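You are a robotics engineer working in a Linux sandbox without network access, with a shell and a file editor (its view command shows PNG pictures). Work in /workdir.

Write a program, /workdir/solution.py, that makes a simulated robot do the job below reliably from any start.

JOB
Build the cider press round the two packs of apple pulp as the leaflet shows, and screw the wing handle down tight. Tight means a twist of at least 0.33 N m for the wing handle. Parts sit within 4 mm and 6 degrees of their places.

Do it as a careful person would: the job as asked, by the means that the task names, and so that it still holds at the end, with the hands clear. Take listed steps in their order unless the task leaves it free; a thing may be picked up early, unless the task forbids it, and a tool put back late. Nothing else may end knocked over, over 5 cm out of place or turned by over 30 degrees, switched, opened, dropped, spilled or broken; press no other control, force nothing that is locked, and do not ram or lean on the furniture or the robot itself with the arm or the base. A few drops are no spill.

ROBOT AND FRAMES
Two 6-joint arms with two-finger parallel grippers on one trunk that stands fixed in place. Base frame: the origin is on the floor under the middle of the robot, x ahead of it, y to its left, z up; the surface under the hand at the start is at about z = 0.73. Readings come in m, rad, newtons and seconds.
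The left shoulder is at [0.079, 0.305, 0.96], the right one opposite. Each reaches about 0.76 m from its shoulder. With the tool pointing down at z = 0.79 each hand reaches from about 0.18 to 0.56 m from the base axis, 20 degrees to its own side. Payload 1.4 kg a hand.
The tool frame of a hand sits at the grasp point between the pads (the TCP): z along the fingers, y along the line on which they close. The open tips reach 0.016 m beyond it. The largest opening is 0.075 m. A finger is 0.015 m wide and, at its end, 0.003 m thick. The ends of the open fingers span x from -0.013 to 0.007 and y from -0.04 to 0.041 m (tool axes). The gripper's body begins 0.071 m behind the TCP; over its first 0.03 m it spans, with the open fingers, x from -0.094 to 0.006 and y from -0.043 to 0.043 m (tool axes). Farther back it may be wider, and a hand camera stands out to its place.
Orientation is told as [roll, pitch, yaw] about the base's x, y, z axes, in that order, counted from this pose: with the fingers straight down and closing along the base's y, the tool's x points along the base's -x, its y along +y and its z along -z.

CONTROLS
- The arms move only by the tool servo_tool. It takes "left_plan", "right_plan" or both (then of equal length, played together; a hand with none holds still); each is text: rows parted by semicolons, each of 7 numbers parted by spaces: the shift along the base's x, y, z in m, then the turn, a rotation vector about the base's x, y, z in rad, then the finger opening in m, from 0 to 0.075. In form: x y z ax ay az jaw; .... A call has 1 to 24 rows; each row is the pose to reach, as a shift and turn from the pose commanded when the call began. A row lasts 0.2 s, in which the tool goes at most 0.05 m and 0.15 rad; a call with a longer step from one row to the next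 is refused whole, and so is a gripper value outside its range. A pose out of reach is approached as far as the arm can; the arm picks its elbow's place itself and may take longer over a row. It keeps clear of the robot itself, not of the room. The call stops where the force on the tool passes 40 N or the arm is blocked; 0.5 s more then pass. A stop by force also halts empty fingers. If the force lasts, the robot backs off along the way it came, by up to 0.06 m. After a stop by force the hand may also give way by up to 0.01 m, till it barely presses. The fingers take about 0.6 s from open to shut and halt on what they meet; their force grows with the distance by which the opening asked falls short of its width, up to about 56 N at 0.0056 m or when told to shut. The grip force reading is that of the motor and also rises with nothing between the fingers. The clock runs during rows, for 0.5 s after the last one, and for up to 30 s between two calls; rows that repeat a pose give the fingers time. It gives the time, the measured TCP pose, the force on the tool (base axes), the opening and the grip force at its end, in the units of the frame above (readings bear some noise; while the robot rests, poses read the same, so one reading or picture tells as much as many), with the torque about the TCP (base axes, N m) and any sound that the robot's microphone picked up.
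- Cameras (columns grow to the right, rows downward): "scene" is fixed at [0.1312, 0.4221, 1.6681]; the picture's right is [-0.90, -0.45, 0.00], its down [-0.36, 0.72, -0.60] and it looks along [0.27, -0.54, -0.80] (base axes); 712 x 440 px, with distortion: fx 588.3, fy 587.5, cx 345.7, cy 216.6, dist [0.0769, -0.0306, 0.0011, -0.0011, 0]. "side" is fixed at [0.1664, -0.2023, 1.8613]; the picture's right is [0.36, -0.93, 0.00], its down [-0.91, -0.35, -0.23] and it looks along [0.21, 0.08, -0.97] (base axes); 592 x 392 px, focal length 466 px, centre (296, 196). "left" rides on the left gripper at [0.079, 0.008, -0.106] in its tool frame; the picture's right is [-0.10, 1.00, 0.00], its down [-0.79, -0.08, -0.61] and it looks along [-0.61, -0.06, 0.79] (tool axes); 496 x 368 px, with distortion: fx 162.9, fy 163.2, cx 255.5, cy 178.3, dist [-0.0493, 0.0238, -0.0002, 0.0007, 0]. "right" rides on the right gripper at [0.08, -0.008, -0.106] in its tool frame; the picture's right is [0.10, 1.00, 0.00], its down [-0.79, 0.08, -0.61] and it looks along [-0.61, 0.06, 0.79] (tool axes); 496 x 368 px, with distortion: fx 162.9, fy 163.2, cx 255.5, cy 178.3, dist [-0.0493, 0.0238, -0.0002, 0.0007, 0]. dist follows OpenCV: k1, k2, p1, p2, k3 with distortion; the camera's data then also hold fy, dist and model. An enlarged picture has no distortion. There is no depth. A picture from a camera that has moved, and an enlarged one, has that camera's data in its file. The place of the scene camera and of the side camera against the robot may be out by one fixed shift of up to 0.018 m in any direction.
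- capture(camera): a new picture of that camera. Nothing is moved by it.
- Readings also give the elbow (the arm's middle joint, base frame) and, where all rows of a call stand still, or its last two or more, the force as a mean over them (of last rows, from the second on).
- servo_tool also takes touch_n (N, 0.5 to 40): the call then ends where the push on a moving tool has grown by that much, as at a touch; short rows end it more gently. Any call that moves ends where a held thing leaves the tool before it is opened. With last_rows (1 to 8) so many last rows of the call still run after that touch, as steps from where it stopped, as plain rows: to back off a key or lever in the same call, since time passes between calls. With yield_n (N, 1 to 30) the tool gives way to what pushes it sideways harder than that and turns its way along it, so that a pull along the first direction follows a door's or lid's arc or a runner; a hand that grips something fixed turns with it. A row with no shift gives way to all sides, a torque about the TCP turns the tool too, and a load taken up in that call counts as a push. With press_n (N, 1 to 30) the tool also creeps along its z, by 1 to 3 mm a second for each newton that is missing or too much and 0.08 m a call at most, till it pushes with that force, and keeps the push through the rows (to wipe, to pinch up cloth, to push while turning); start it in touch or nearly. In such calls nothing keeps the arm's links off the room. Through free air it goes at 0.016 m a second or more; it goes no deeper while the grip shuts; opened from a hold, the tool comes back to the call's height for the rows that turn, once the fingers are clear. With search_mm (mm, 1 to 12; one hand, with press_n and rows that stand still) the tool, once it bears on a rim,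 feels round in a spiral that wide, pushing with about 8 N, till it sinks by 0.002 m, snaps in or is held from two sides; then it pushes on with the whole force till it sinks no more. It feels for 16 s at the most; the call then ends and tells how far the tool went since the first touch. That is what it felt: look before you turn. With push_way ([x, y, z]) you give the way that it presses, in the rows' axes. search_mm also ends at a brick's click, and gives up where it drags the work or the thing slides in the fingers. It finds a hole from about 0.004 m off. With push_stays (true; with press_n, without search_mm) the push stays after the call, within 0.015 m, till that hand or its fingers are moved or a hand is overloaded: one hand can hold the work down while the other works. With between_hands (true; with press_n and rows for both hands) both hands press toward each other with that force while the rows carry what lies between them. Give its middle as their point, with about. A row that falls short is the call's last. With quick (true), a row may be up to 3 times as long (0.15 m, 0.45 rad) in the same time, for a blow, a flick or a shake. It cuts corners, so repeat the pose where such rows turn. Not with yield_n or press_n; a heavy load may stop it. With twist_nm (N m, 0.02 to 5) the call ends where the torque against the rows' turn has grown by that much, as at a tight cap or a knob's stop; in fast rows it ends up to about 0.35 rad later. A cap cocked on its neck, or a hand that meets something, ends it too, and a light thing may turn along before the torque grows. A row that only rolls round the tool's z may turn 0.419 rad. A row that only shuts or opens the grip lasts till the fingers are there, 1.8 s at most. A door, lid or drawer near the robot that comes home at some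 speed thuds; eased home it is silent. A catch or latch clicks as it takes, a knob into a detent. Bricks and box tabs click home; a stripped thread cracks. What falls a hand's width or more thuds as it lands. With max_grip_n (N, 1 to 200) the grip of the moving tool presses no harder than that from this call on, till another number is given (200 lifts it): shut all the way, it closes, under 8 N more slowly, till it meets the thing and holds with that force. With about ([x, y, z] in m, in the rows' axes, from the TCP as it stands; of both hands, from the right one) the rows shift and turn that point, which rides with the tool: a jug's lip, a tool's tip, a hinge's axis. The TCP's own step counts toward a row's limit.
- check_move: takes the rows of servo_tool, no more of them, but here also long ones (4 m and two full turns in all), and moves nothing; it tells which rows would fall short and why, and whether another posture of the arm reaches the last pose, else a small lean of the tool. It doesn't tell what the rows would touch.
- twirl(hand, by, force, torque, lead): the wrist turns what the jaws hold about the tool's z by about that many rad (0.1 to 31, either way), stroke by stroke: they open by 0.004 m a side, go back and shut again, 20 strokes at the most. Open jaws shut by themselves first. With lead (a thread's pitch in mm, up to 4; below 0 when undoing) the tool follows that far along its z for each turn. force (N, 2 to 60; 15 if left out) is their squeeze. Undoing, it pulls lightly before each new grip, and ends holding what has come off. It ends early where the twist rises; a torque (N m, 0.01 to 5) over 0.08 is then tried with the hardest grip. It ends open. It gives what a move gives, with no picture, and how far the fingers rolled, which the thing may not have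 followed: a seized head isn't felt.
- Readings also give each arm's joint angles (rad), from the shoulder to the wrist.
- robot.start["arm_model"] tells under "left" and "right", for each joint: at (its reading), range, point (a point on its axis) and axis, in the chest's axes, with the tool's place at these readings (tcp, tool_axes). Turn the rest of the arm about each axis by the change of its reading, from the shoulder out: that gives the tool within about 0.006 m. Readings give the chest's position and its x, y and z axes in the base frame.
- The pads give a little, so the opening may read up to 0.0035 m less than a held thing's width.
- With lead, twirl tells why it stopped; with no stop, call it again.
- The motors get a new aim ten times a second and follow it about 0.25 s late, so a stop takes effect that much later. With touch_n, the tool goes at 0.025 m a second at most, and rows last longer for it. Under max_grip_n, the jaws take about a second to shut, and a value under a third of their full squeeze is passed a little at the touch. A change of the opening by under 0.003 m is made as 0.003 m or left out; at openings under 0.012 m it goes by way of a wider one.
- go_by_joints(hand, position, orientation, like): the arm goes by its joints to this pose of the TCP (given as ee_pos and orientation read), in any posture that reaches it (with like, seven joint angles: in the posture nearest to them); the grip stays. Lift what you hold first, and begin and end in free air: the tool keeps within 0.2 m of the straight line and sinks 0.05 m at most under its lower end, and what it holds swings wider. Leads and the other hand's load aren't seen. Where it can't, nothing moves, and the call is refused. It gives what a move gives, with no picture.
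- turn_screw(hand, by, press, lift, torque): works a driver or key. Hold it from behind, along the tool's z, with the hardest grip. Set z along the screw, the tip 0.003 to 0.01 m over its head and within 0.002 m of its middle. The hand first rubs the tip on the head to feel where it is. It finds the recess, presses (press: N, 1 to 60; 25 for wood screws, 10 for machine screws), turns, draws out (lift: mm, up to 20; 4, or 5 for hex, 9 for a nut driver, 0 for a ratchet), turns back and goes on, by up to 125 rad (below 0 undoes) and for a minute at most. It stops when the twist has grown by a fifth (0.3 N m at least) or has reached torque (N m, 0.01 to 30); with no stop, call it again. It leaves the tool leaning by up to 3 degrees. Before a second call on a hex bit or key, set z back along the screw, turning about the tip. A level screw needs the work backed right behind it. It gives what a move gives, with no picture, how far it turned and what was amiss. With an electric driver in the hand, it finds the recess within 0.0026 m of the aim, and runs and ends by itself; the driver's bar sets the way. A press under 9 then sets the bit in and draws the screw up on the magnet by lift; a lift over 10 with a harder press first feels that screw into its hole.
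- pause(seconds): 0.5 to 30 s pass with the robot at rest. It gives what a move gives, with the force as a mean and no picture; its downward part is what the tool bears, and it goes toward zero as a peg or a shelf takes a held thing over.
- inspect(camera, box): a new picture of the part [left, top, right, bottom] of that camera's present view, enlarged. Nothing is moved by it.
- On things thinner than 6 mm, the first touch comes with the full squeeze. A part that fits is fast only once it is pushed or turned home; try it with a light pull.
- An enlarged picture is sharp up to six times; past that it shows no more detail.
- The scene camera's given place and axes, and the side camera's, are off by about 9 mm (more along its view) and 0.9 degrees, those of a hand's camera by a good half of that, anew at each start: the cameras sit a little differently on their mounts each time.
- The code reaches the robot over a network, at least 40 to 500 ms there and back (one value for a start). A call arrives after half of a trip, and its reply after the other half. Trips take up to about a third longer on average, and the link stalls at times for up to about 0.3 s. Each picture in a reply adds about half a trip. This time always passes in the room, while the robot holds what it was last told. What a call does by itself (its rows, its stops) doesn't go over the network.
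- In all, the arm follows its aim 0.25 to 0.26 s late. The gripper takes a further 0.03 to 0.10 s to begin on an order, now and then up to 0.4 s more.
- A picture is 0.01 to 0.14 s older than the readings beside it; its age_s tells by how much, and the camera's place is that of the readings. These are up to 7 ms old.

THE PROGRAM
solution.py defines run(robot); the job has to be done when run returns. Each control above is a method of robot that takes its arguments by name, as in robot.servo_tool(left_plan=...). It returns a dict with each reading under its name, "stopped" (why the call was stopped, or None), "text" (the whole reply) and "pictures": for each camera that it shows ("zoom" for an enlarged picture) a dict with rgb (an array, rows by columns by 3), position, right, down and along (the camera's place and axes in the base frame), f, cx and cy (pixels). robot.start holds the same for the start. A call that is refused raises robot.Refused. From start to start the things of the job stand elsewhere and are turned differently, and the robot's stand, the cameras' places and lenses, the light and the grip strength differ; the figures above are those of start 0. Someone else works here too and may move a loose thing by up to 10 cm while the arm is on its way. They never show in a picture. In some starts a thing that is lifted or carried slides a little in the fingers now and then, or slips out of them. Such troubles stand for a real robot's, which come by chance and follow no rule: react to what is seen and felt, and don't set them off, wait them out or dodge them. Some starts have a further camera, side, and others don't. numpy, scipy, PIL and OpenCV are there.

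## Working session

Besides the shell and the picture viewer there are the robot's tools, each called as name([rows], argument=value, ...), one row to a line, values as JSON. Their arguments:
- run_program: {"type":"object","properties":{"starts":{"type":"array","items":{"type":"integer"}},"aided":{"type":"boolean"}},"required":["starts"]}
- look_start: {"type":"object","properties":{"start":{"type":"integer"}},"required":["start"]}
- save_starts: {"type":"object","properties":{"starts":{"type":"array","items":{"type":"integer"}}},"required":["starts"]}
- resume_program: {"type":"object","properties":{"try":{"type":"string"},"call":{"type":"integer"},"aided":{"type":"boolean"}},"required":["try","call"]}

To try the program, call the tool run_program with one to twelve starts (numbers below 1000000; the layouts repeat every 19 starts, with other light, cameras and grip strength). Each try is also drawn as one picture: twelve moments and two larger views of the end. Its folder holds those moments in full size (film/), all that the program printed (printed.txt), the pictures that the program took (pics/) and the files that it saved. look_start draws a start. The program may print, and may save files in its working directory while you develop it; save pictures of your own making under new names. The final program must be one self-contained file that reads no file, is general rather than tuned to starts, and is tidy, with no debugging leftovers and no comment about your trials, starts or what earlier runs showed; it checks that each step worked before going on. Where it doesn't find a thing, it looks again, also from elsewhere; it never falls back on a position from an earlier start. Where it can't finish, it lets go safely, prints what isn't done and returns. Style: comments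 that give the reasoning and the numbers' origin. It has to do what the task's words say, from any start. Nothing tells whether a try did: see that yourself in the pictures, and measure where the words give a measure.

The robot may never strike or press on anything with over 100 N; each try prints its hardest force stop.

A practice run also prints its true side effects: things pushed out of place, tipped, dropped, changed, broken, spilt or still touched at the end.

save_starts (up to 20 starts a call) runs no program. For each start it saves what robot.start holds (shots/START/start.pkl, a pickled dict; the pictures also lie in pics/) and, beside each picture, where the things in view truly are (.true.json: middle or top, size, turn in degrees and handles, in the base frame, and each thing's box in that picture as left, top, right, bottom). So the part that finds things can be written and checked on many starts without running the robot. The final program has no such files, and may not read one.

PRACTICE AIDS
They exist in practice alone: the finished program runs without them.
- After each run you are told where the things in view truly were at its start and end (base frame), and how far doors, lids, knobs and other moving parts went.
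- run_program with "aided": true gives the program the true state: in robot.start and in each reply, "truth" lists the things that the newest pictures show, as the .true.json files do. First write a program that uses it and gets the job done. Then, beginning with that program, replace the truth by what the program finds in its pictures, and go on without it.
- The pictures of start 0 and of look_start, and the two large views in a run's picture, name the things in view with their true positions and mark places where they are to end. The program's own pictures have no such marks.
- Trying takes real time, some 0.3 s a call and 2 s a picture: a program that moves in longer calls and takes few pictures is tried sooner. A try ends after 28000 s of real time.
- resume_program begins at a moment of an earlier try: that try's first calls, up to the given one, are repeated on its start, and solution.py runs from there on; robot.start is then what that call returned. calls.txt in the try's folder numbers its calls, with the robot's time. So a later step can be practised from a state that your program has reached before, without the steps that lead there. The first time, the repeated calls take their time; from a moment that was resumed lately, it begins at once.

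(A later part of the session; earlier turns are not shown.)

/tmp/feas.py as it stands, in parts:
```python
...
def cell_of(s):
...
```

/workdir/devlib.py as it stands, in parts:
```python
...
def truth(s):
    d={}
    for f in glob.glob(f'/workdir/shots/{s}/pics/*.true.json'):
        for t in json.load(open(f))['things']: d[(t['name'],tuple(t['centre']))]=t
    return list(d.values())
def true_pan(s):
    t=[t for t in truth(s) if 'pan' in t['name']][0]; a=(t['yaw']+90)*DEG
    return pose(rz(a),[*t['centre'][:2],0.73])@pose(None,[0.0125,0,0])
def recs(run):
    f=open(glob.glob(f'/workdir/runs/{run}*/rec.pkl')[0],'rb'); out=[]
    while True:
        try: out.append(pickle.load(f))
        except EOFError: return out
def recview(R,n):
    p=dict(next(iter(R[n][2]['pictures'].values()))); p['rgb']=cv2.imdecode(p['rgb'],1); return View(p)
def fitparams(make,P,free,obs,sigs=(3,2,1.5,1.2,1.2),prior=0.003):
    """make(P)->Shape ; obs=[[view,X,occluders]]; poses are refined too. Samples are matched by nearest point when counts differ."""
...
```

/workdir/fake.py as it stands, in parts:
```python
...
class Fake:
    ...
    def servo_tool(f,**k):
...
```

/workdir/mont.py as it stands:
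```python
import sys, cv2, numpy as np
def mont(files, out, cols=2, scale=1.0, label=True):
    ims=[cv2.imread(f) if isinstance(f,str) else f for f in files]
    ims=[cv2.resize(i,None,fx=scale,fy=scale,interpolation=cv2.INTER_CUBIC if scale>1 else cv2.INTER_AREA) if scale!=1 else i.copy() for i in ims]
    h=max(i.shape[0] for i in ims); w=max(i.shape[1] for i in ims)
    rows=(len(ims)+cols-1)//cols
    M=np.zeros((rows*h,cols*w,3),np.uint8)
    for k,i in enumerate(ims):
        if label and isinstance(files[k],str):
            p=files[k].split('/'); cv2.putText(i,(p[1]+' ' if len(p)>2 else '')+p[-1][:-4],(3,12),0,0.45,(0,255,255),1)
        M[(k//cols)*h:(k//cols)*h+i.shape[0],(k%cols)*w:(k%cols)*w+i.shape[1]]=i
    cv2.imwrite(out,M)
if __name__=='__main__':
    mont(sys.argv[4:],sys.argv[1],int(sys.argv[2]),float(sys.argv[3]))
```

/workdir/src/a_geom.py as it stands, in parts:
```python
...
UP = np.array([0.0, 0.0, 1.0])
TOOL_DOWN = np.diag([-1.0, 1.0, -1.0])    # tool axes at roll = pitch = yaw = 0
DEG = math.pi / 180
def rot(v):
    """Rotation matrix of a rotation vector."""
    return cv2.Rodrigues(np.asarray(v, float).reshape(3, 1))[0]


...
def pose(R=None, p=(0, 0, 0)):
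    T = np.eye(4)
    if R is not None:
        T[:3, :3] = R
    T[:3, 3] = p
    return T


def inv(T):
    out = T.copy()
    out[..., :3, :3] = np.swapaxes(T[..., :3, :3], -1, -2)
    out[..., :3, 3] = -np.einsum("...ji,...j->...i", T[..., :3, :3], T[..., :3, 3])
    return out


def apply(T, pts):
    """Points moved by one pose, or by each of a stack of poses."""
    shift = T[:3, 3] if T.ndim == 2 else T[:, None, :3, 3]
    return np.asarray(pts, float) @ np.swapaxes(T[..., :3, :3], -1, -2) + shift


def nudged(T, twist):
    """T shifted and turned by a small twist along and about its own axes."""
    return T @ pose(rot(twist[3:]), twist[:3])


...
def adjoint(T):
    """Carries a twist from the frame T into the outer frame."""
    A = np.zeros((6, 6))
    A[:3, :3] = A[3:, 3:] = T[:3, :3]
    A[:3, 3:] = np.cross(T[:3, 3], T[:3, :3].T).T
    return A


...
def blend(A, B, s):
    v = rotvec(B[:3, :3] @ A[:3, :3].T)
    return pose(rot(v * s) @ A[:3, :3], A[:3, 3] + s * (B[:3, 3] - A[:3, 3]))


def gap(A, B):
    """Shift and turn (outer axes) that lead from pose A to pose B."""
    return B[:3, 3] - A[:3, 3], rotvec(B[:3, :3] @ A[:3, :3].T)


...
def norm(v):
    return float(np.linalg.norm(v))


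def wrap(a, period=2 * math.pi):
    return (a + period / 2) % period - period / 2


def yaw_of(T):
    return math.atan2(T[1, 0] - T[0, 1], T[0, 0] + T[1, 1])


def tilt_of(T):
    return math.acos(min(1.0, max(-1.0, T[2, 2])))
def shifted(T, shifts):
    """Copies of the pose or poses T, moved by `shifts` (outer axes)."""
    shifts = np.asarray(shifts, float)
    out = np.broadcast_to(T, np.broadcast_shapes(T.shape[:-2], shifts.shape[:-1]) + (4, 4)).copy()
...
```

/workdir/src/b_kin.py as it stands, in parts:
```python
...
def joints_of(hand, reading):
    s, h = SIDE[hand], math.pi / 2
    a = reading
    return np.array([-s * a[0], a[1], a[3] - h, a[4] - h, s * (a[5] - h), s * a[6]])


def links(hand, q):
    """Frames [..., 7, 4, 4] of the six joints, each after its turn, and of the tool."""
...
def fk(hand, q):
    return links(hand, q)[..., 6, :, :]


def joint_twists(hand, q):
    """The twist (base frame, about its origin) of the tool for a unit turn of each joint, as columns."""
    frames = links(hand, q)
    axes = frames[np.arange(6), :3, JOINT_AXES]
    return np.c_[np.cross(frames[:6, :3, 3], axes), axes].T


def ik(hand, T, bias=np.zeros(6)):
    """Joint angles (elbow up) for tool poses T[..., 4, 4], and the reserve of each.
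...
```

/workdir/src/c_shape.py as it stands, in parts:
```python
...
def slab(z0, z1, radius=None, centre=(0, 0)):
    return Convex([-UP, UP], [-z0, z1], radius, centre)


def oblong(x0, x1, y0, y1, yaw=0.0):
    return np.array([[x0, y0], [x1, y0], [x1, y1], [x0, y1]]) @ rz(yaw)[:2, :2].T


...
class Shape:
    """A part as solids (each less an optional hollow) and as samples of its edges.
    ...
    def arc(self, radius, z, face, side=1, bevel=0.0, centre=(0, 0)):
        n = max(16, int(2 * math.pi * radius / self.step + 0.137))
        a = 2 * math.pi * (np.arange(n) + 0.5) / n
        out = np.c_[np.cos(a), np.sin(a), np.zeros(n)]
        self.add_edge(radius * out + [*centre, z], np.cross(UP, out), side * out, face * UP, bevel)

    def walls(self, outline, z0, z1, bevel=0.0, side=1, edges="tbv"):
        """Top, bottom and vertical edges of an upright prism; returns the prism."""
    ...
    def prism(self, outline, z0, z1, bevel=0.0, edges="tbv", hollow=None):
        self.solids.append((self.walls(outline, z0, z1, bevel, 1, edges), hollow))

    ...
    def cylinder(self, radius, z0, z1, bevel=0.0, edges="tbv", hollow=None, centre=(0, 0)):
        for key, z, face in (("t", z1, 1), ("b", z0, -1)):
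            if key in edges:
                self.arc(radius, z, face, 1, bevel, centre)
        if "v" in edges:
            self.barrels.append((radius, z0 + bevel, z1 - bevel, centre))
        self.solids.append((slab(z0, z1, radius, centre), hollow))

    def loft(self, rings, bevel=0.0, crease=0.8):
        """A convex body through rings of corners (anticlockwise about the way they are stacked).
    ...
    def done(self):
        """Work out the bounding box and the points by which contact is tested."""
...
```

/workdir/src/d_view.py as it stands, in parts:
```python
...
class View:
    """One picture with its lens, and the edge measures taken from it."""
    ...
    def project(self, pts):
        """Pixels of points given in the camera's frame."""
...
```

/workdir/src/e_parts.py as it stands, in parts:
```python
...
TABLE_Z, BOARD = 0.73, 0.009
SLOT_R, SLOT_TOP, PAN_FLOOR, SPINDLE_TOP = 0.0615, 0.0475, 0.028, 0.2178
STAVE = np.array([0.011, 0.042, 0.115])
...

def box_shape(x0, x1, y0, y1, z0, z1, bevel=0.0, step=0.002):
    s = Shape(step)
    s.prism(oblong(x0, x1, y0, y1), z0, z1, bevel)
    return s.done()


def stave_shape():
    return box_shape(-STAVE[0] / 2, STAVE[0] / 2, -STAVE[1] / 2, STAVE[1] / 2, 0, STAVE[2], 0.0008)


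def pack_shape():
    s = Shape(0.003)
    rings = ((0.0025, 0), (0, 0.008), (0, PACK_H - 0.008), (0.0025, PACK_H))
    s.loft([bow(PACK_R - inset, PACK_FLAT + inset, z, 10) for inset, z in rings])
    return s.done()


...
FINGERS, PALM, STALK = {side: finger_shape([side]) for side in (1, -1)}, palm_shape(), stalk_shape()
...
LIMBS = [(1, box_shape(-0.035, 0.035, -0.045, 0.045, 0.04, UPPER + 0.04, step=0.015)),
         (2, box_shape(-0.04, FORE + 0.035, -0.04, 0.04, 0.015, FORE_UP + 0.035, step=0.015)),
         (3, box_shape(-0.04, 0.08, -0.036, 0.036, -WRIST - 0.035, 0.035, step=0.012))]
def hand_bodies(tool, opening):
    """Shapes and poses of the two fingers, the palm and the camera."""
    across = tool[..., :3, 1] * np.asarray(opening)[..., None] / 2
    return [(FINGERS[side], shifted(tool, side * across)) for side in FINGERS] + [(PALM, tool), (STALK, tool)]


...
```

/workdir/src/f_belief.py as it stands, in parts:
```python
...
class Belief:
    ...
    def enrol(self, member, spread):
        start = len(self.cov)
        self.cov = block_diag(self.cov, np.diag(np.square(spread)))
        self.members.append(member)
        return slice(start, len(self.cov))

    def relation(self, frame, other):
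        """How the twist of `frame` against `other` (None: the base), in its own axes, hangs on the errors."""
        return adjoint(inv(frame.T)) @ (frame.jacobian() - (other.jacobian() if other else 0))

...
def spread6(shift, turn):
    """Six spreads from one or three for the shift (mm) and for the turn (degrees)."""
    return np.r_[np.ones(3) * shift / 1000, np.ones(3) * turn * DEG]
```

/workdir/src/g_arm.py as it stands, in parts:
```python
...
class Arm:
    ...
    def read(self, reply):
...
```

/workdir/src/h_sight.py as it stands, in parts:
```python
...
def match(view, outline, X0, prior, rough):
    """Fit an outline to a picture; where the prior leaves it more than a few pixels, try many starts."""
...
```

View /tmp/m.png

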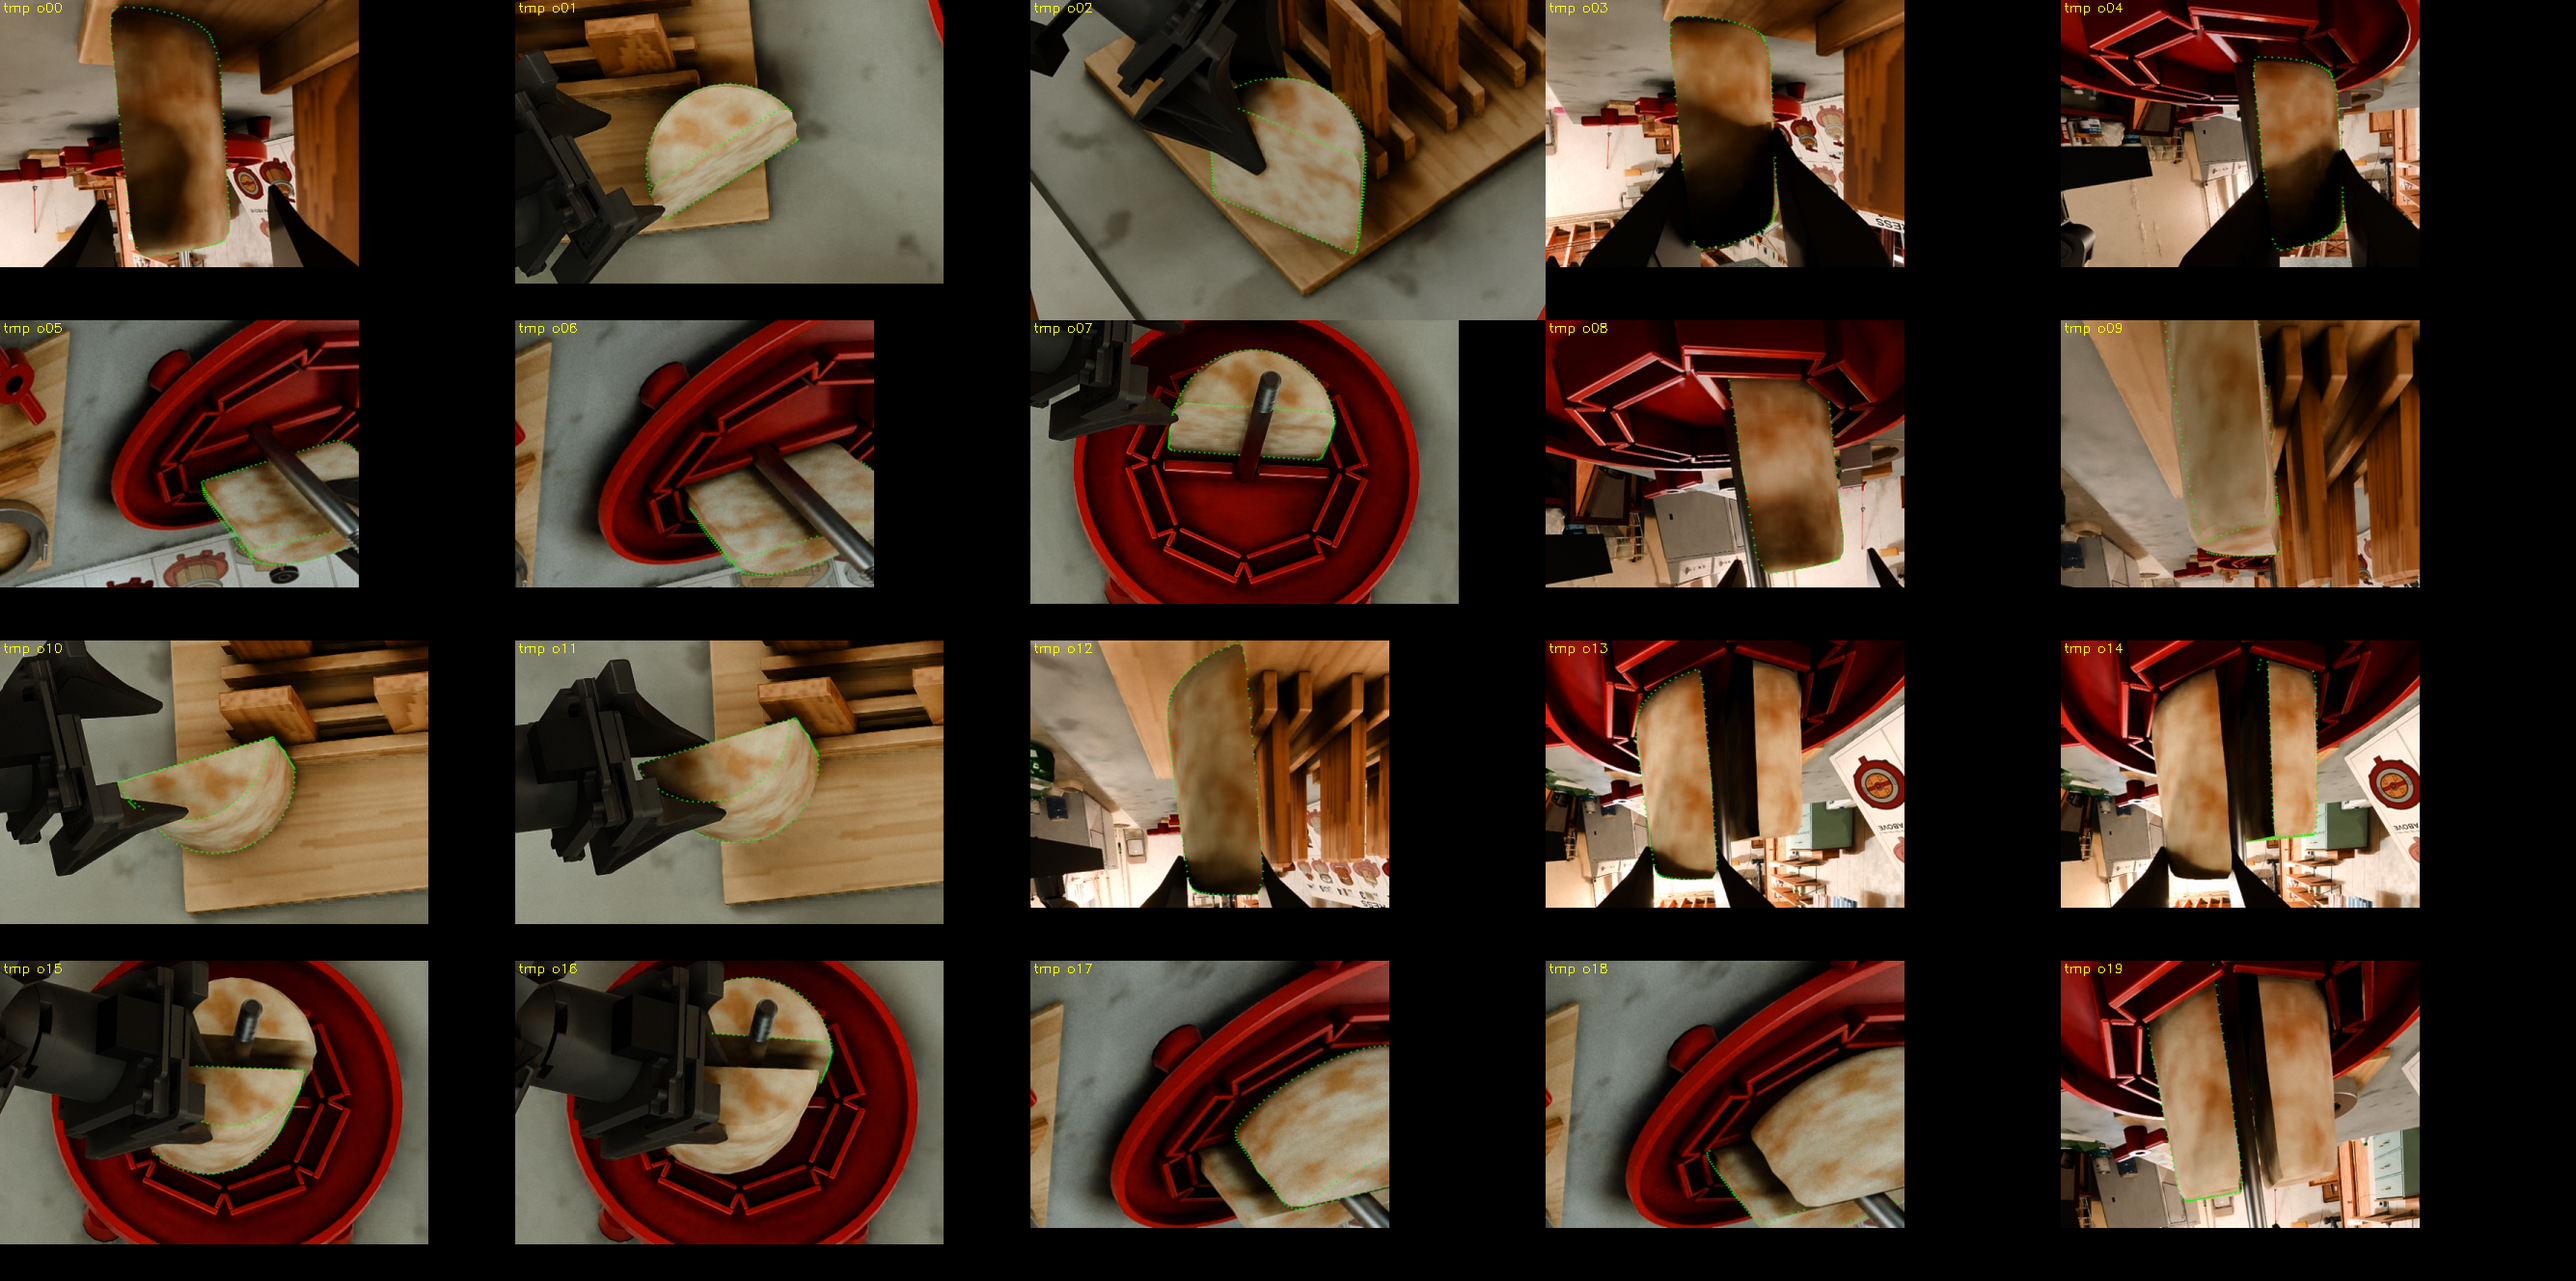

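```bash
cd /workdir; python3 - <<'E'
import re
p='src/e_parts.py'; s=open(p).read()
a=s.index('SLOT_R, SLOT_TOP'); b=s.index('def box_shape')
s=s[:a]+'''SLOT_R, SLOT_TOP, PAN_FLOOR, SPINDLE_TOP = 0.0616, 0.047, 0.030, 0.2155
STAVE = np.array([0.011, 0.042, 0.115])
PACK_R, PACK_FLAT, PACK_H = 0.0482, 0.0082, 0.094
PLATE_H, BLOCK_H, COLLAR_H, WING_H = 0.037, 0.024, 0.014, 0.030


def pan_shape():
    """The spindle is the z axis, the spout points along -x and the rib runs along y."""
    s = Shape(0.003)
    s.arc(0.1006, 0.0447, 1, -1, 0.001)
    s.cylinder(0.107, 0.0275, 0.0447, 0.001, hollow=slab(PAN_FLOOR, 1, 0.1006))
    s.cylinder(0.0059, PAN_FLOOR, SPINDLE_TOP - 0.004, edges="v")
    s.cylinder(0.0042, SPINDLE_TOP - 0.004, SPINDLE_TOP, edges="t")
    for k in range(8):
        a = (k + 0.5) * math.pi / 4
        slot = s.walls(oblong(0.0563, 0.067, -0.0211, 0.0211, a), PAN_FLOOR, SLOT_TOP + 1e-5, 0.0006, -1, "t")
        s.prism(oblong(0.0526, 0.072, -0.0246, 0.0246, a), PAN_FLOOR, SLOT_TOP, 0.0006, "t", slot)
    for a in (0, math.pi):
        s.prism(oblong(-0.0044, 0.0044, 0.007, 0.052, a), PAN_FLOOR, 0.0405, 0.0008, "t")
    gutter = s.walls(oblong(-0.14, -0.1, -0.012, 0.012), 0.026, 0.04, 0.0008, -1, "")
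    s.prism(oblong(-0.1317, -0.1, -0.0157, 0.0157), 0.022, 0.038, 0.0008, "tbv", gutter)
    for k in range(4):
        a = (k + 0.5) * math.pi / 2
        s.cylinder(0.0135, 0, 0.029, 0, "b", centre=(0.0993 * math.cos(a), 0.0993 * math.sin(a)))
    return s.done()


'''+s[b:]
a=s.index('def stave_shape'); b=s.index('def pack_shape')
s=s[:a]+'''def stave_shape():
    """Both ends are chamfered all round."""
    s, (thick, wide, tall) = Shape(), STAVE * [0.5, 0.5, 1]
    rings = ((0.0016, 0), (0, 0.0032), (0, tall - 0.0032), (0.0016, tall))
    s.loft([np.c_[oblong(cut - thick, thick - cut, cut - wide, wide - cut), [z] * 4] for cut, z in rings], crease=0.3)
    return s.done()


'''+s[b:]
open(p,'w').write(s)
E
cat /tmp/feas.py; cat > /tmp/prof.py <<'E'
import sys,cProfile,pstats; sys.argv=['x']; exec(open('/tmp/feas.py').read())
c=cell_of(2)
for k in c.kinds.values(): print(k.name,len(k.shape.points),len(k.shape.solids),len(getattr(k,'tools',[])))
print([len(s.points) for s in (FINGERS[1],PALM,STALK,*[l[1] for l in LIMBS])])
E
python3 /tmp/prof.py
```

```text
import sys; sys.path.insert(0,'/workdir')
from devlib import *
import time
class R: pass
def cell_of(s):
    r=R(); r.start=pickle.load(open(f'/workdir/shots/{s}/start.pkl','rb')); c=Cell(r)
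    c.pan=c.add('pan',None,true_pan(s),spread6(1,1)); sp=spread6(1,1); st=[]
    names={'oak stave':'stave','pack of apple pulp':'pack','half round plate':'plate','basket hoop':'hoop','bridge block':'block','thrust collar':'collar'}
    for t in truth(s):
        k=names.get(t['name'])
        if not k: continue
        if t['tilt']>40: continue
        off={'pack':0.0282,'plate':0.0295}.get(k,0)
        c.add(k,None,pose(rz((t['yaw']+90)*DEG),[*t['centre'][:2],0.739])@pose(None,[-off,0,0]),sp)
        if k=='stave': st.append(c.things[-1].T)
    c.add('rack',None,pose(st[0][:3,:3],[*np.mean([T[:2,3] for T in st],0),0.73]),sp)
    return c
def desc(arm,T):
    z=T[:3,2]; return '%s t%d az%d'%(arm.hand[0],math.degrees(math.acos(-z[2])),math.degrees(math.atan2(z[1],z[0])))
if __name__=='__main__':
  for s in map(int,sys.argv[1:]):
    t0=time.time(); c=cell_of(s); print('==',s,np.round(c.pan.T[:2,3],2),{k:len(getattr(v,'tools',[])) for k,v in c.kinds.items()} if s==2 else '')
    for seat in seats():
        cands=[t for t in c.things if t.name==seat.kind and not t.fitted]
        if not cands: 
            th=c.add(seat.kind,None,pose(None,[0.35,-0.45,0.739]),spread6(1,1))
        else: th=min(cands,key=lambda t:t.T[0,3]+0.1*t.T[1,3])
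        k=th.kind; out=[]
        for arm in c.arms.values():
            pl=placings(c,arm,th,seat,k.tools,k.widths); pk=pickups(c,arm,th,np.arange(len(k.tools)))
            tot=pl.cost+pk.cost+k.costs; i=tot.argmin(); j=(pl.cost+k.costs).argmin()
            out.append('%s: direct %.1f pick %.1f place %.1f'%(arm.hand[0],tot[i],(pk.cost+k.costs).min(),(pl.cost+k.costs).min())+(' [w%d z%d drop%d %s]'%(k.widths[i]*1000,k.tools[i][2,3]*1000,pl.ways[i][1]*1000,desc(arm,c.pan.T@pl.ways[i][0]@k.tools[i])) if np.isfinite(tot[i]) else ''))
        print(seat.kind,round(yaw_of(seat.local)/DEG),' | '.join(out),'%.0fs'%(time.time()-t0))
        th.local=c.pan.T@seat.local; th.fitted=True
pan 1546 18 0
rack 732 9 0
stave 200 1 684
pack 451 1 1126
hoop 660 3 38
plate 258 2 239
block 176 1 219
collar 98 1 144
wing 225 3 147
[293, 458, 156, 88, 124, 106]
```

```bash
cd /workdir; cat > /tmp/v1.py <<'E'
exec(open('/workdir/devlib.py').read())
ims=[]
for s in (0,4,7,10,18):
    st=pickle.load(open(f'/workdir/shots/{s}/start.pkl','rb'))
    for t in truth(s):
        if 'pack' in t['name'] and t['tilt']>5:
            print(s,t); col=[]
            for cam in ('scene','side','left'):
                v=View(st['pictures'][cam]); c=apply(inv(v.given),t['centre']); p=v.project(c); r=int(v.focal[0]*0.11/c[2])
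                col.append(cv2.resize(cv2.getRectSubPix(v.rgb[:,:,::-1].copy(),(2*r,2*r),tuple(map(float,p))),(300,300),interpolation=cv2.INTER_CUBIC))
            ims.append(np.vstack(col))
cv2.imwrite('/tmp/m.png',np.hstack(ims))
E
python3 /tmp/v1.py
```

```text
0 {'name': 'pack of apple pulp', 'centre': [0.314, 0.134, 0.751], 'size': [0.095, 0.04, 0.094], 'yaw': 141.0, 'tilt': 90, 'foot_top_z': [0.719, 0.782], 'box': [101, 92, 167, 159]}
0 {'name': 'pack of apple pulp', 'centre': [0.309, -0.078, 0.75], 'size': [0.095, 0.04, 0.094], 'yaw': 132.0, 'tilt': 90, 'foot_top_z': [0.73, 0.77], 'box': [-14, 103, 79, 166]}
4 {'name': 'pack of apple pulp', 'centre': [0.297, 0.293, 0.75], 'size': [0.095, 0.04, 0.094], 'yaw': -117.0, 'tilt': 90, 'foot_top_z': [0.73, 0.77], 'box': [152, 120, 197, 171]}
7 {'name': 'pack of apple pulp', 'centre': [0.269, 0.338, 0.751], 'size': [0.095, 0.04, 0.094], 'yaw': 152.0, 'tilt': 90, 'foot_top_z': [0.722, 0.779], 'box': [138, 129, 190, 179]}
10 {'name': 'pack of apple pulp', 'centre': [0.392, -0.022, 0.785], 'size': [0.095, 0.04, 0.094], 'yaw': 57.0, 'tilt': 12, 'foot_top_z': [0.729, 0.842], 'box': [35, 152, 119, 199]}
18 {'name': 'pack of apple pulp', 'centre': [0.39, 0.553, 0.75], 'size': [0.095, 0.04, 0.094], 'yaw': 177.0, 'tilt': 90, 'foot_top_z': [0.73, 0.77], 'box': [269, 155, 310, 189]}
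```

View /tmp/m.png

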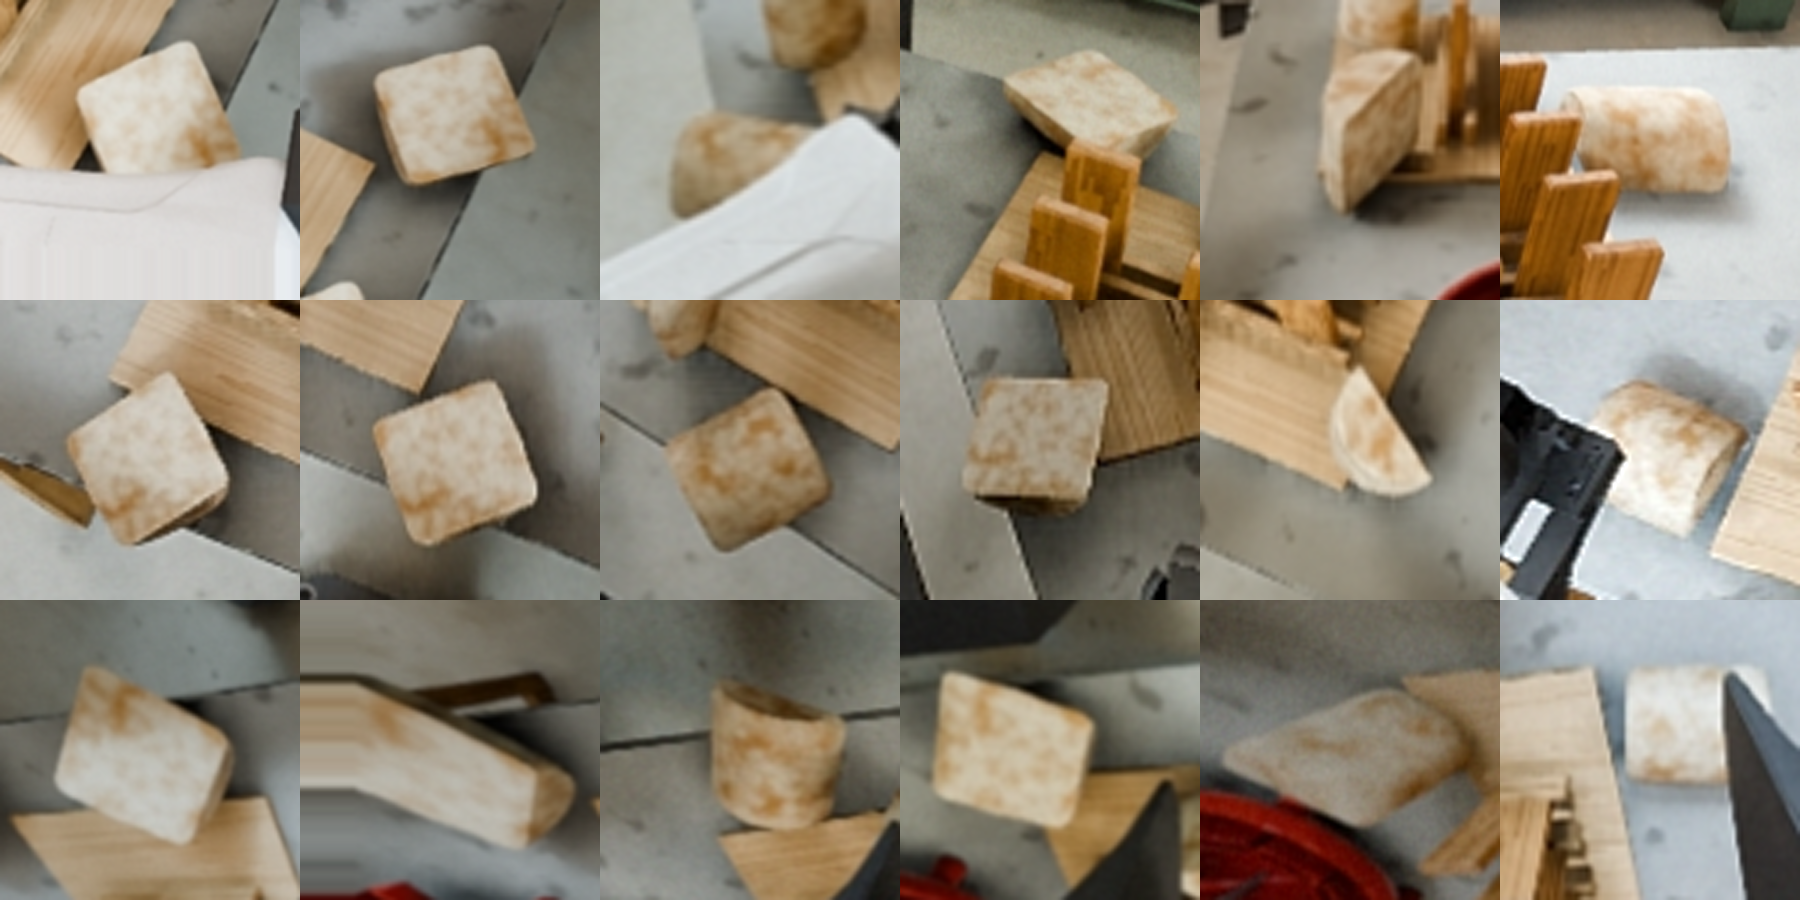

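```bash
cd /workdir
cat > /tmp/fr2.py <<'E'
exec(open('/workdir/devlib.py').read())
R=recs('008'); rd=lambda r,h: pose(Rotation.from_euler('xyz',r[h+'_orientation']).as_matrix()@TOOL_DOWN,r[h+'_ee_pos'])
h='left'; aim=rd(R[0][2],h); L=[];Y=[];N=[]
for n,(name,k,r) in enumerate(R):
    if name!='servo_tool' or h+'_plan' not in k: continue
    x=np.array(k[h+'_plan'].split(';')[-1].split(),float); aim=pose(rot(x[3:6])@aim[:3,:3],aim[:3,3]+x[:3])
    q=joints_of(h,r[h+'_joint angles']); lag=ik(h,aim)[0]-q
    J=joint_twists(h,q); p=fk(h,q)[:3,3]; lev=-(J[:3]+np.cross(J[3:].T,p).T)[2]
    if n in (37,43,44,45,46,49,50,51,52,70,73,74,78,79,82,83,84): L.append(lev);Y.append(lag)
    elif n<36 or 95<n<124 or 132<n<157: N.append(lag)
L,Y,N=map(np.array,(L,Y,N)); c=(L*Y).sum(0)/((L*L).sum(0)+1e-9); print('rad/m',c,'res',(Y-L*c).std(0),'levers',L.mean(0),L.std(0)); print('no load',N.mean(0),N.std(0))
print([l for l in R[46][2]['text'].split('\n') if 'force' in l])
E
python3 /tmp/fr2.py
```

```text
rad/m [ 0.     -0.0247 -0.0472 -0.2238 -0.2995 -0.9822] res [0.0015 0.0064 0.0086 0.0079 0.0058 0.0047] levers [0.     0.5466 0.3426 0.1087 0.0822 0.0023] [0.     0.0894 0.0457 0.0341 0.0112 0.001 ]
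no load [-0.0004  0.0016 -0.0034 -0.0029 -0.0012  0.0005] [0.0025 0.0057 0.0066 0.0069 0.0044 0.0042]
['left_wrist_force: [2.6, -1.4, -2.2]', 'left_grasp_force: 55.8', 'right_wrist_force: [1.2, 0.1, -1.7]', 'right_grasp_force: 0.0']
```

```bash
cd /workdir; cat > src/g_arm.py <<'E'
# ---------------------------------------------------------------------- arms
class Trouble(Exception):
    """A step did not go as planned."""


class Arm:
    """One arm: where its tool truly is, and moves to true poses.

    The true joint angles are the read ones plus fixed offsets (the task gives 2
    to 6 degrees at the tool) plus a sag in proportion to the weight's lever about
    each joint. What is left is play, a twist of the tool that fades as it moves.
    The read angles in turn trail the aim as springs do, and by their friction.
    """

    PLAY = spread6(0.8, 0.15)
    GIVE = 1 / np.array([80, 80, 80, 11, 10, 10])    # rad per N m, from how far the joints trail under a known weight
    HAND_WEIGHT, HAND_CENTRE = 9.0, np.array([-0.04, 0, -0.1])

    def __init__(self, robot, belief, hand):
        self.robot, self.belief, self.hand = robot, belief, hand
        self.errors, self.trim = np.zeros(18), np.zeros(6)
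        offsets, sags = [0.02, 0.02, 0.025, 0.05, 0.05, 0.04], [0, 0.03, 0.03, 0.1, 0.1, 0.1]
        self.slot = belief.enrol(self, np.r_[offsets, sags, self.PLAY])
        self.reading = self.held = None
        self.load = 0.0, np.zeros(3)    # the weight that the tool bears, and its centre
        self.read(robot.start)
        self.aim, self.jaw = self.reading, self.opening

    def read(self, reply):
        self.angles = joints_of(self.hand, reply[self.hand + "_joint angles"])
        turn = Rotation.from_euler("xyz", reply[self.hand + "_orientation"]).as_matrix()
        # The pose and the joint angles are read with separate noise, so their mean is better than either.
        reading = blend(pose(turn @ TOOL_DOWN, reply[self.hand + "_ee_pos"]), fk(self.hand, self.angles), 0.4)
        self.opening = reply[self.hand + "_finger_gap"]
        self.force, self.torque = (np.array(reply[self.hand + key]) for key in ("_wrist_force", "_wrist_torque"))
        if self.reading is not None:
            shift, turn = gap(self.reading, reading)
            keep = math.exp(-norm(shift) / 0.08 - norm(turn) / 0.4 - 0.06 * (norm(shift) > 0.00025))
            play, cov = slice(self.slot.start + 12, self.slot.stop), self.belief.cov
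            self.errors[12:] *= keep
            cov[play] *= keep
            cov[:, play] *= keep
            cov[play, play] += np.diag(self.PLAY ** 2) * (1 - keep ** 2)
        self.reading = reading
        self.levers = self.levers_at(self.angles)
        self.residue = inv(fk(self.hand, self.angles)) @ reading
        self.correct(0)

    def torques(self, q, force, point, twist=np.zeros(3)):
        """The joint torques with which `point` (tool frame) exerts a force and a twist (base axes)."""
        return joint_twists(self.hand, q).T @ np.r_[force, np.cross(apply(fk(self.hand, q), point), force) + twist]

    def levers_at(self, q):
        weight, centre = self.load
        return self.torques(q, -UP, self.HAND_CENTRE) + self.torques(q, -UP * weight / self.HAND_WEIGHT, centre)

    def correct(self, errors):
        self.errors = self.errors + errors
        self.q = self.angles + self.errors[:6] + self.errors[6:12] * self.levers
        self.T = nudged(fk(self.hand, self.q) @ self.residue, self.errors[12:])

    def jacobian(self):
        J, twists = np.zeros((6, len(self.belief.cov))), joint_twists(self.hand, self.q)
        J[:, self.slot] = np.c_[twists, twists * self.levers, adjoint(self.T)]
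        return J

    def solve(self, T):
        return ik(self.hand, T, self.q - self.angles)

    def bodies(self, q=None, opening=None, tool=None):
        """Shapes and poses of the fingers, palm, camera and limbs, now or at other joint angles."""
        frames = links(self.hand, self.q if q is None else q)
        if tool is None:
            tool = self.T if q is None else frames[..., 6, :, :]
        return (hand_bodies(tool, self.opening if opening is None else opening)
                + [(shape, frames[..., joint, :, :]) for joint, shape in LIMBS])

    def command(self, q):
        """The joint aims that, but for friction, hold the load at the true angles q."""
        read = q - self.errors[:6] - self.errors[6:12] * self.levers_at(q - (self.q - self.angles))
        return read + self.GIVE * self.torques(q, UP * self.load[0], self.load[1])

    def aim_for(self, T, force=np.zeros(3), point=np.zeros(3), twist=np.zeros(3)):
        """The aim that has the tool at the true pose T, pushing with `force` at `point` and twisting."""
        q = self.solve(T)[0]
        return fk(self.hand, self.command(q) + self.trim + self.GIVE * self.torques(q, force, point, twist))

    def retrim(self):
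        """In free air, put down to friction whatever the tool now trails its aim."""
        self.trim = np.clip(ik(self.hand, self.aim)[0] - self.command(self.solve(self.T)[0]), -0.04, 0.04)

    def run(self, aims, **options):
        """Command a row for each of `aims`; returns why it stopped, or None."""
        for k in range(0, len(aims), 24):
            rows = [np.r_[np.concatenate(gap(self.aim, T)), self.jaw] for T in aims[k:k + 24]]
            plan = "; ".join(" ".join(f"{value:.5f}" for value in row) for row in rows)
            reply = self.robot.servo_tool(**{self.hand + "_plan": plan}, **options)
            self.read(reply)
            self.aim = self.reading if reply["stopped"] else aims[k:k + 24][-1]
            if reply["stopped"]:
                return reply["stopped"]
        return None

    def paced(self, aims, pace):
        """Rows from the present aim through `aims`, of at most `pace` m and 4 rad a metre of it, easing in and out."""
        aims = [self.aim, *aims]
        steps = [max(norm(d) / pace, norm(w) / min(0.14, 4 * pace + 0.02), 1e-6)
                 for d, w in map(gap, aims, aims[1:])]
        marks = np.r_[0, np.cumsum(steps)]
        n = math.ceil(marks[-1] + (1.0 if marks[-1] > 1 else 0))
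        speed = np.ones(n)
        speed[[0, -1]] = 0.5 if n > 2 else 1
        rows = []
        for mark in np.cumsum(speed) / speed.sum() * marks[-1]:
            k = min(np.searchsorted(marks, mark) - 1, len(steps) - 1)
            rows.append(blend(aims[k], aims[k + 1], (mark - marks[k]) / steps[k]))
        return rows

    def move(self, aims, pace):
        stopped = self.run(self.paced(aims, pace))
        if stopped:
            raise Trouble(f"the {self.hand} arm was stopped: {stopped}")

    def follow(self, path):
        """Go through true joint angles in free air."""
        self.trim = np.zeros(6)
        self.move([fk(self.hand, self.command(q)) for q in path], 0.03 if self.held else 0.042)

    def line(self, T, pace=0.015, **push):
        """Go straight to the true pose T."""
        shift, turn = gap(self.T, T)
        n = 1 + int(norm(shift) / 0.03 + norm(turn) / 0.2)
        self.move([self.aim_for(blend(self.T, T, (k + 1) / n), **push) for k in range(n)], pace)

    def settle(self, T, within=0.0012, point=np.zeros(3), tries=4):
        """Go straight to T in free air, and on till `point` (tool frame) is `within` of its place."""
        for _ in range(tries):
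            self.retrim()
            if norm(apply(self.T, point) - apply(T, point)) < within and norm(gap(self.T, T)[1]) < 8 * within:
                break
            self.line(T)

    def fingers(self, opening, **options):
        self.jaw = min(0.075, max(0.0, opening))
        self.run([self.aim] * 2, **options)


E
python3 - <<'E'
p='/workdir/src/f_belief.py'; s=open(p).read()
s=s.replace('''    def relation(self, frame, other):''','''    def retire(self, member):
        keep = np.r_[:member.slot.start, member.slot.stop:len(self.cov)]
        self.cov, size = self.cov[np.ix_(keep, keep)], len(self.cov) - len(keep)
        place = self.members.index(member)
        del self.members[place]
        for later in self.members[place:]:
            later.slot = slice(later.slot.start - size, later.slot.stop - size)

    def relation(self, frame, other):''')
s=s.rstrip('\n')+'\n\n\n'
open(p,'w').write(s)
p='/workdir/src/a_geom.py'; s=open(p).read()
s=s.replace('T[2, 2])))\ndef shifted','T[2, 2])))\n\n\ndef shifted').rstrip('\n')+'\n\n\n'
open(p,'w').write(s)
E
python3 - <<'E'
exec(open('/workdir/devlib.py').read())
# pan yaw relative to base, leaflet etc.
for s in range(19):
    T=true_pan(s); tr=truth(s); st=[t for t in tr if 'stave' in t['name']]; Pi=inv(T)
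    c=np.mean([t['centre'] for t in st],0)
    f=lambda n:[np.round(apply(Pi,t['centre'])[:2]*1000).astype(int).tolist() for t in tr if n in t['name']]
    print(s,np.round(T[:2,3],2),round(yaw_of(T)/DEG),'rack',len(st),np.round(apply(Pi,c)[:2]*1000),round(wrap((st[0]['yaw']+90)*DEG-yaw_of(T))/DEG),'packs',f('pack'),'hoop',f('hoop'),'blk',f('block'),'pl',f('plate'),'col',f('collar'))
E
```

```text
0 [ 0.53 -0.23] 6 rack 8 [ 36. 299.] -9 packs [[-179, 381], [-206, 171]] hoop [[18, -255]] blk [[23, -369]] pl [[-92, -217], [-104, -328]] col [[-221, -372]]
1 [ 0.43 -0.  ] 10 rack 8 [ 97. 276.] -11 packs [[-36, 411], [-72, 225]] hoop [[31, -280]] blk [[35, -394]] pl [[-79, -241], [-92, -353]] col [[-200, -343]]
2 [ 0.51 -0.13] -5 rack 8 [  0. 337.] 9 packs [[-141, 398], [-123, 230]] hoop [[80, -233]] blk [[101, -345]] pl [[-34, -210], [-31, -322]] col [[-102, -343]]
3 [0.48 0.04] 7 rack 8 [ 38. 298.] -8 packs [[-97, 417], [-138, 277]] hoop [[27, -255]] blk [[10, -382]] pl [[-103, -228], [-120, -399]] col [[-234, -346]]
4 [0.54 0.03] 7 rack 8 [ 42. 305.] -4 packs [[-110, 388], [-205, 294]] hoop [[-4, -251]] blk [[-1, -365]] pl [[-113, -211], [-128, -322]] col [[-240, -343]]
5 [ 0.47 -0.01] -12 rack 8 [ -7. 309.] 7 packs [[-164, 354], [-158, 211]] hoop [[135, -236]] blk [[175, -343]] pl [[18, -234], [41, -343]] col [[-25, -376]]
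6 [0.55 0.2 ] -1 rack 8 [-21. 284.] 3 packs [[-168, 332], [-182, 177]] hoop [[20, -280]] blk [[39, -393]] pl [[-94, -256], [-92, -368]] col [[-189, -323]]
7 [0.47 0.15] 7 rack 8 [ 52. 272.] -10 packs [[-79, 352], [-180, 213]] hoop [[20, -240]] blk [[33, -353]] pl [[-94, -211], [-97, -322]] col [[-164, -315]]
8 [ 0.52 -0.21] 8 rack 8 [ 53. 276.] -9 packs [[-99, 291], [-106, 185]] hoop [[9, -242]] blk [[28, -354]] pl [[-106, -218], [-103, -330]] col [[-184, -375]]
9 [0.52 0.11] -3 rack 8 [  0. 281.] 6 packs [[-187, 367], [-137, 211]] hoop [[60, -258]] blk [[85, -369]] pl [[-55, -240], [-85, -400]] col [[-159, -390]]
10 [ 0.55 -0.25] 1 rack 8 [  2. 354.] 0 packs [[-153, 430], [-150, 231]] hoop [[0, -215]] blk [[19, -328]] pl [[-115, -191], [-128, -344]] col [[-211, -325]]
11 [ 0.54 -0.02] 8 rack 8 [ 43. 318.] -6 packs [[-124, 389], [-133, 237]] hoop [[-1, -230]] blk [[-2, -344]] pl [[-111, -187], [-127, -298]] col [[-198, -353]]
12 [0.46 0.14] 0 rack 8 [ 24. 286.] -1 packs [[-134, 348], [-151, 178]] hoop [[58, -255]] blk [[74, -369]] pl [[-54, -227], [-56, -339]] col [[-138, -272]]
13 [0.51 0.2 ] -2 rack 8 [ 23. 299.] 3 packs [[-135, 350], [-117, 236]] hoop [[76, -251]] blk [[98, -363]] pl [[-38, -230], [-59, -399]] col [[-116, -313]]
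14 [0.49 0.02] 4 rack 8 [ 64. 257.] -4 packs [[-92, 380], [-113, 210]] hoop [[45, -279]] blk [[56, -393]] pl [[-68, -248], [-73, -360]] col [[-171, -384]]
15 [0.44 0.15] 1 rack 8 [ -2. 281.] -1 packs [[-144, 394], [-182, 278]] hoop [[27, -263]] blk [[44, -376]] pl [[-88, -238], [-87, -350]] col [[-158, -369]]
16 [0.49 0.18] -3 rack 8 [-27. 304.] 7 packs [[-206, 366], [-194, 212]] hoop [[40, -238]] blk [[71, -347]] pl [[-76, -226], [-62, -337]] col [[-131, -365]]
17 [ 0.47 -0.07] 10 rack 8 [ 71. 302.] -7 packs [[-93, 412], [-79, 264]] hoop [[19, -243]] blk [[1, -374]] pl [[-111, -219], [-126, -330]] col [[-220, -325]]
18 [0.54 0.07] 1 rack 8 [ -8. 322.] 4 packs [[-143, 488], [-167, 241]] hoop [[38, -225]] blk [[41, -353]] pl [[-86, -212], [-175, -233]] col [[-92, -323]]
```

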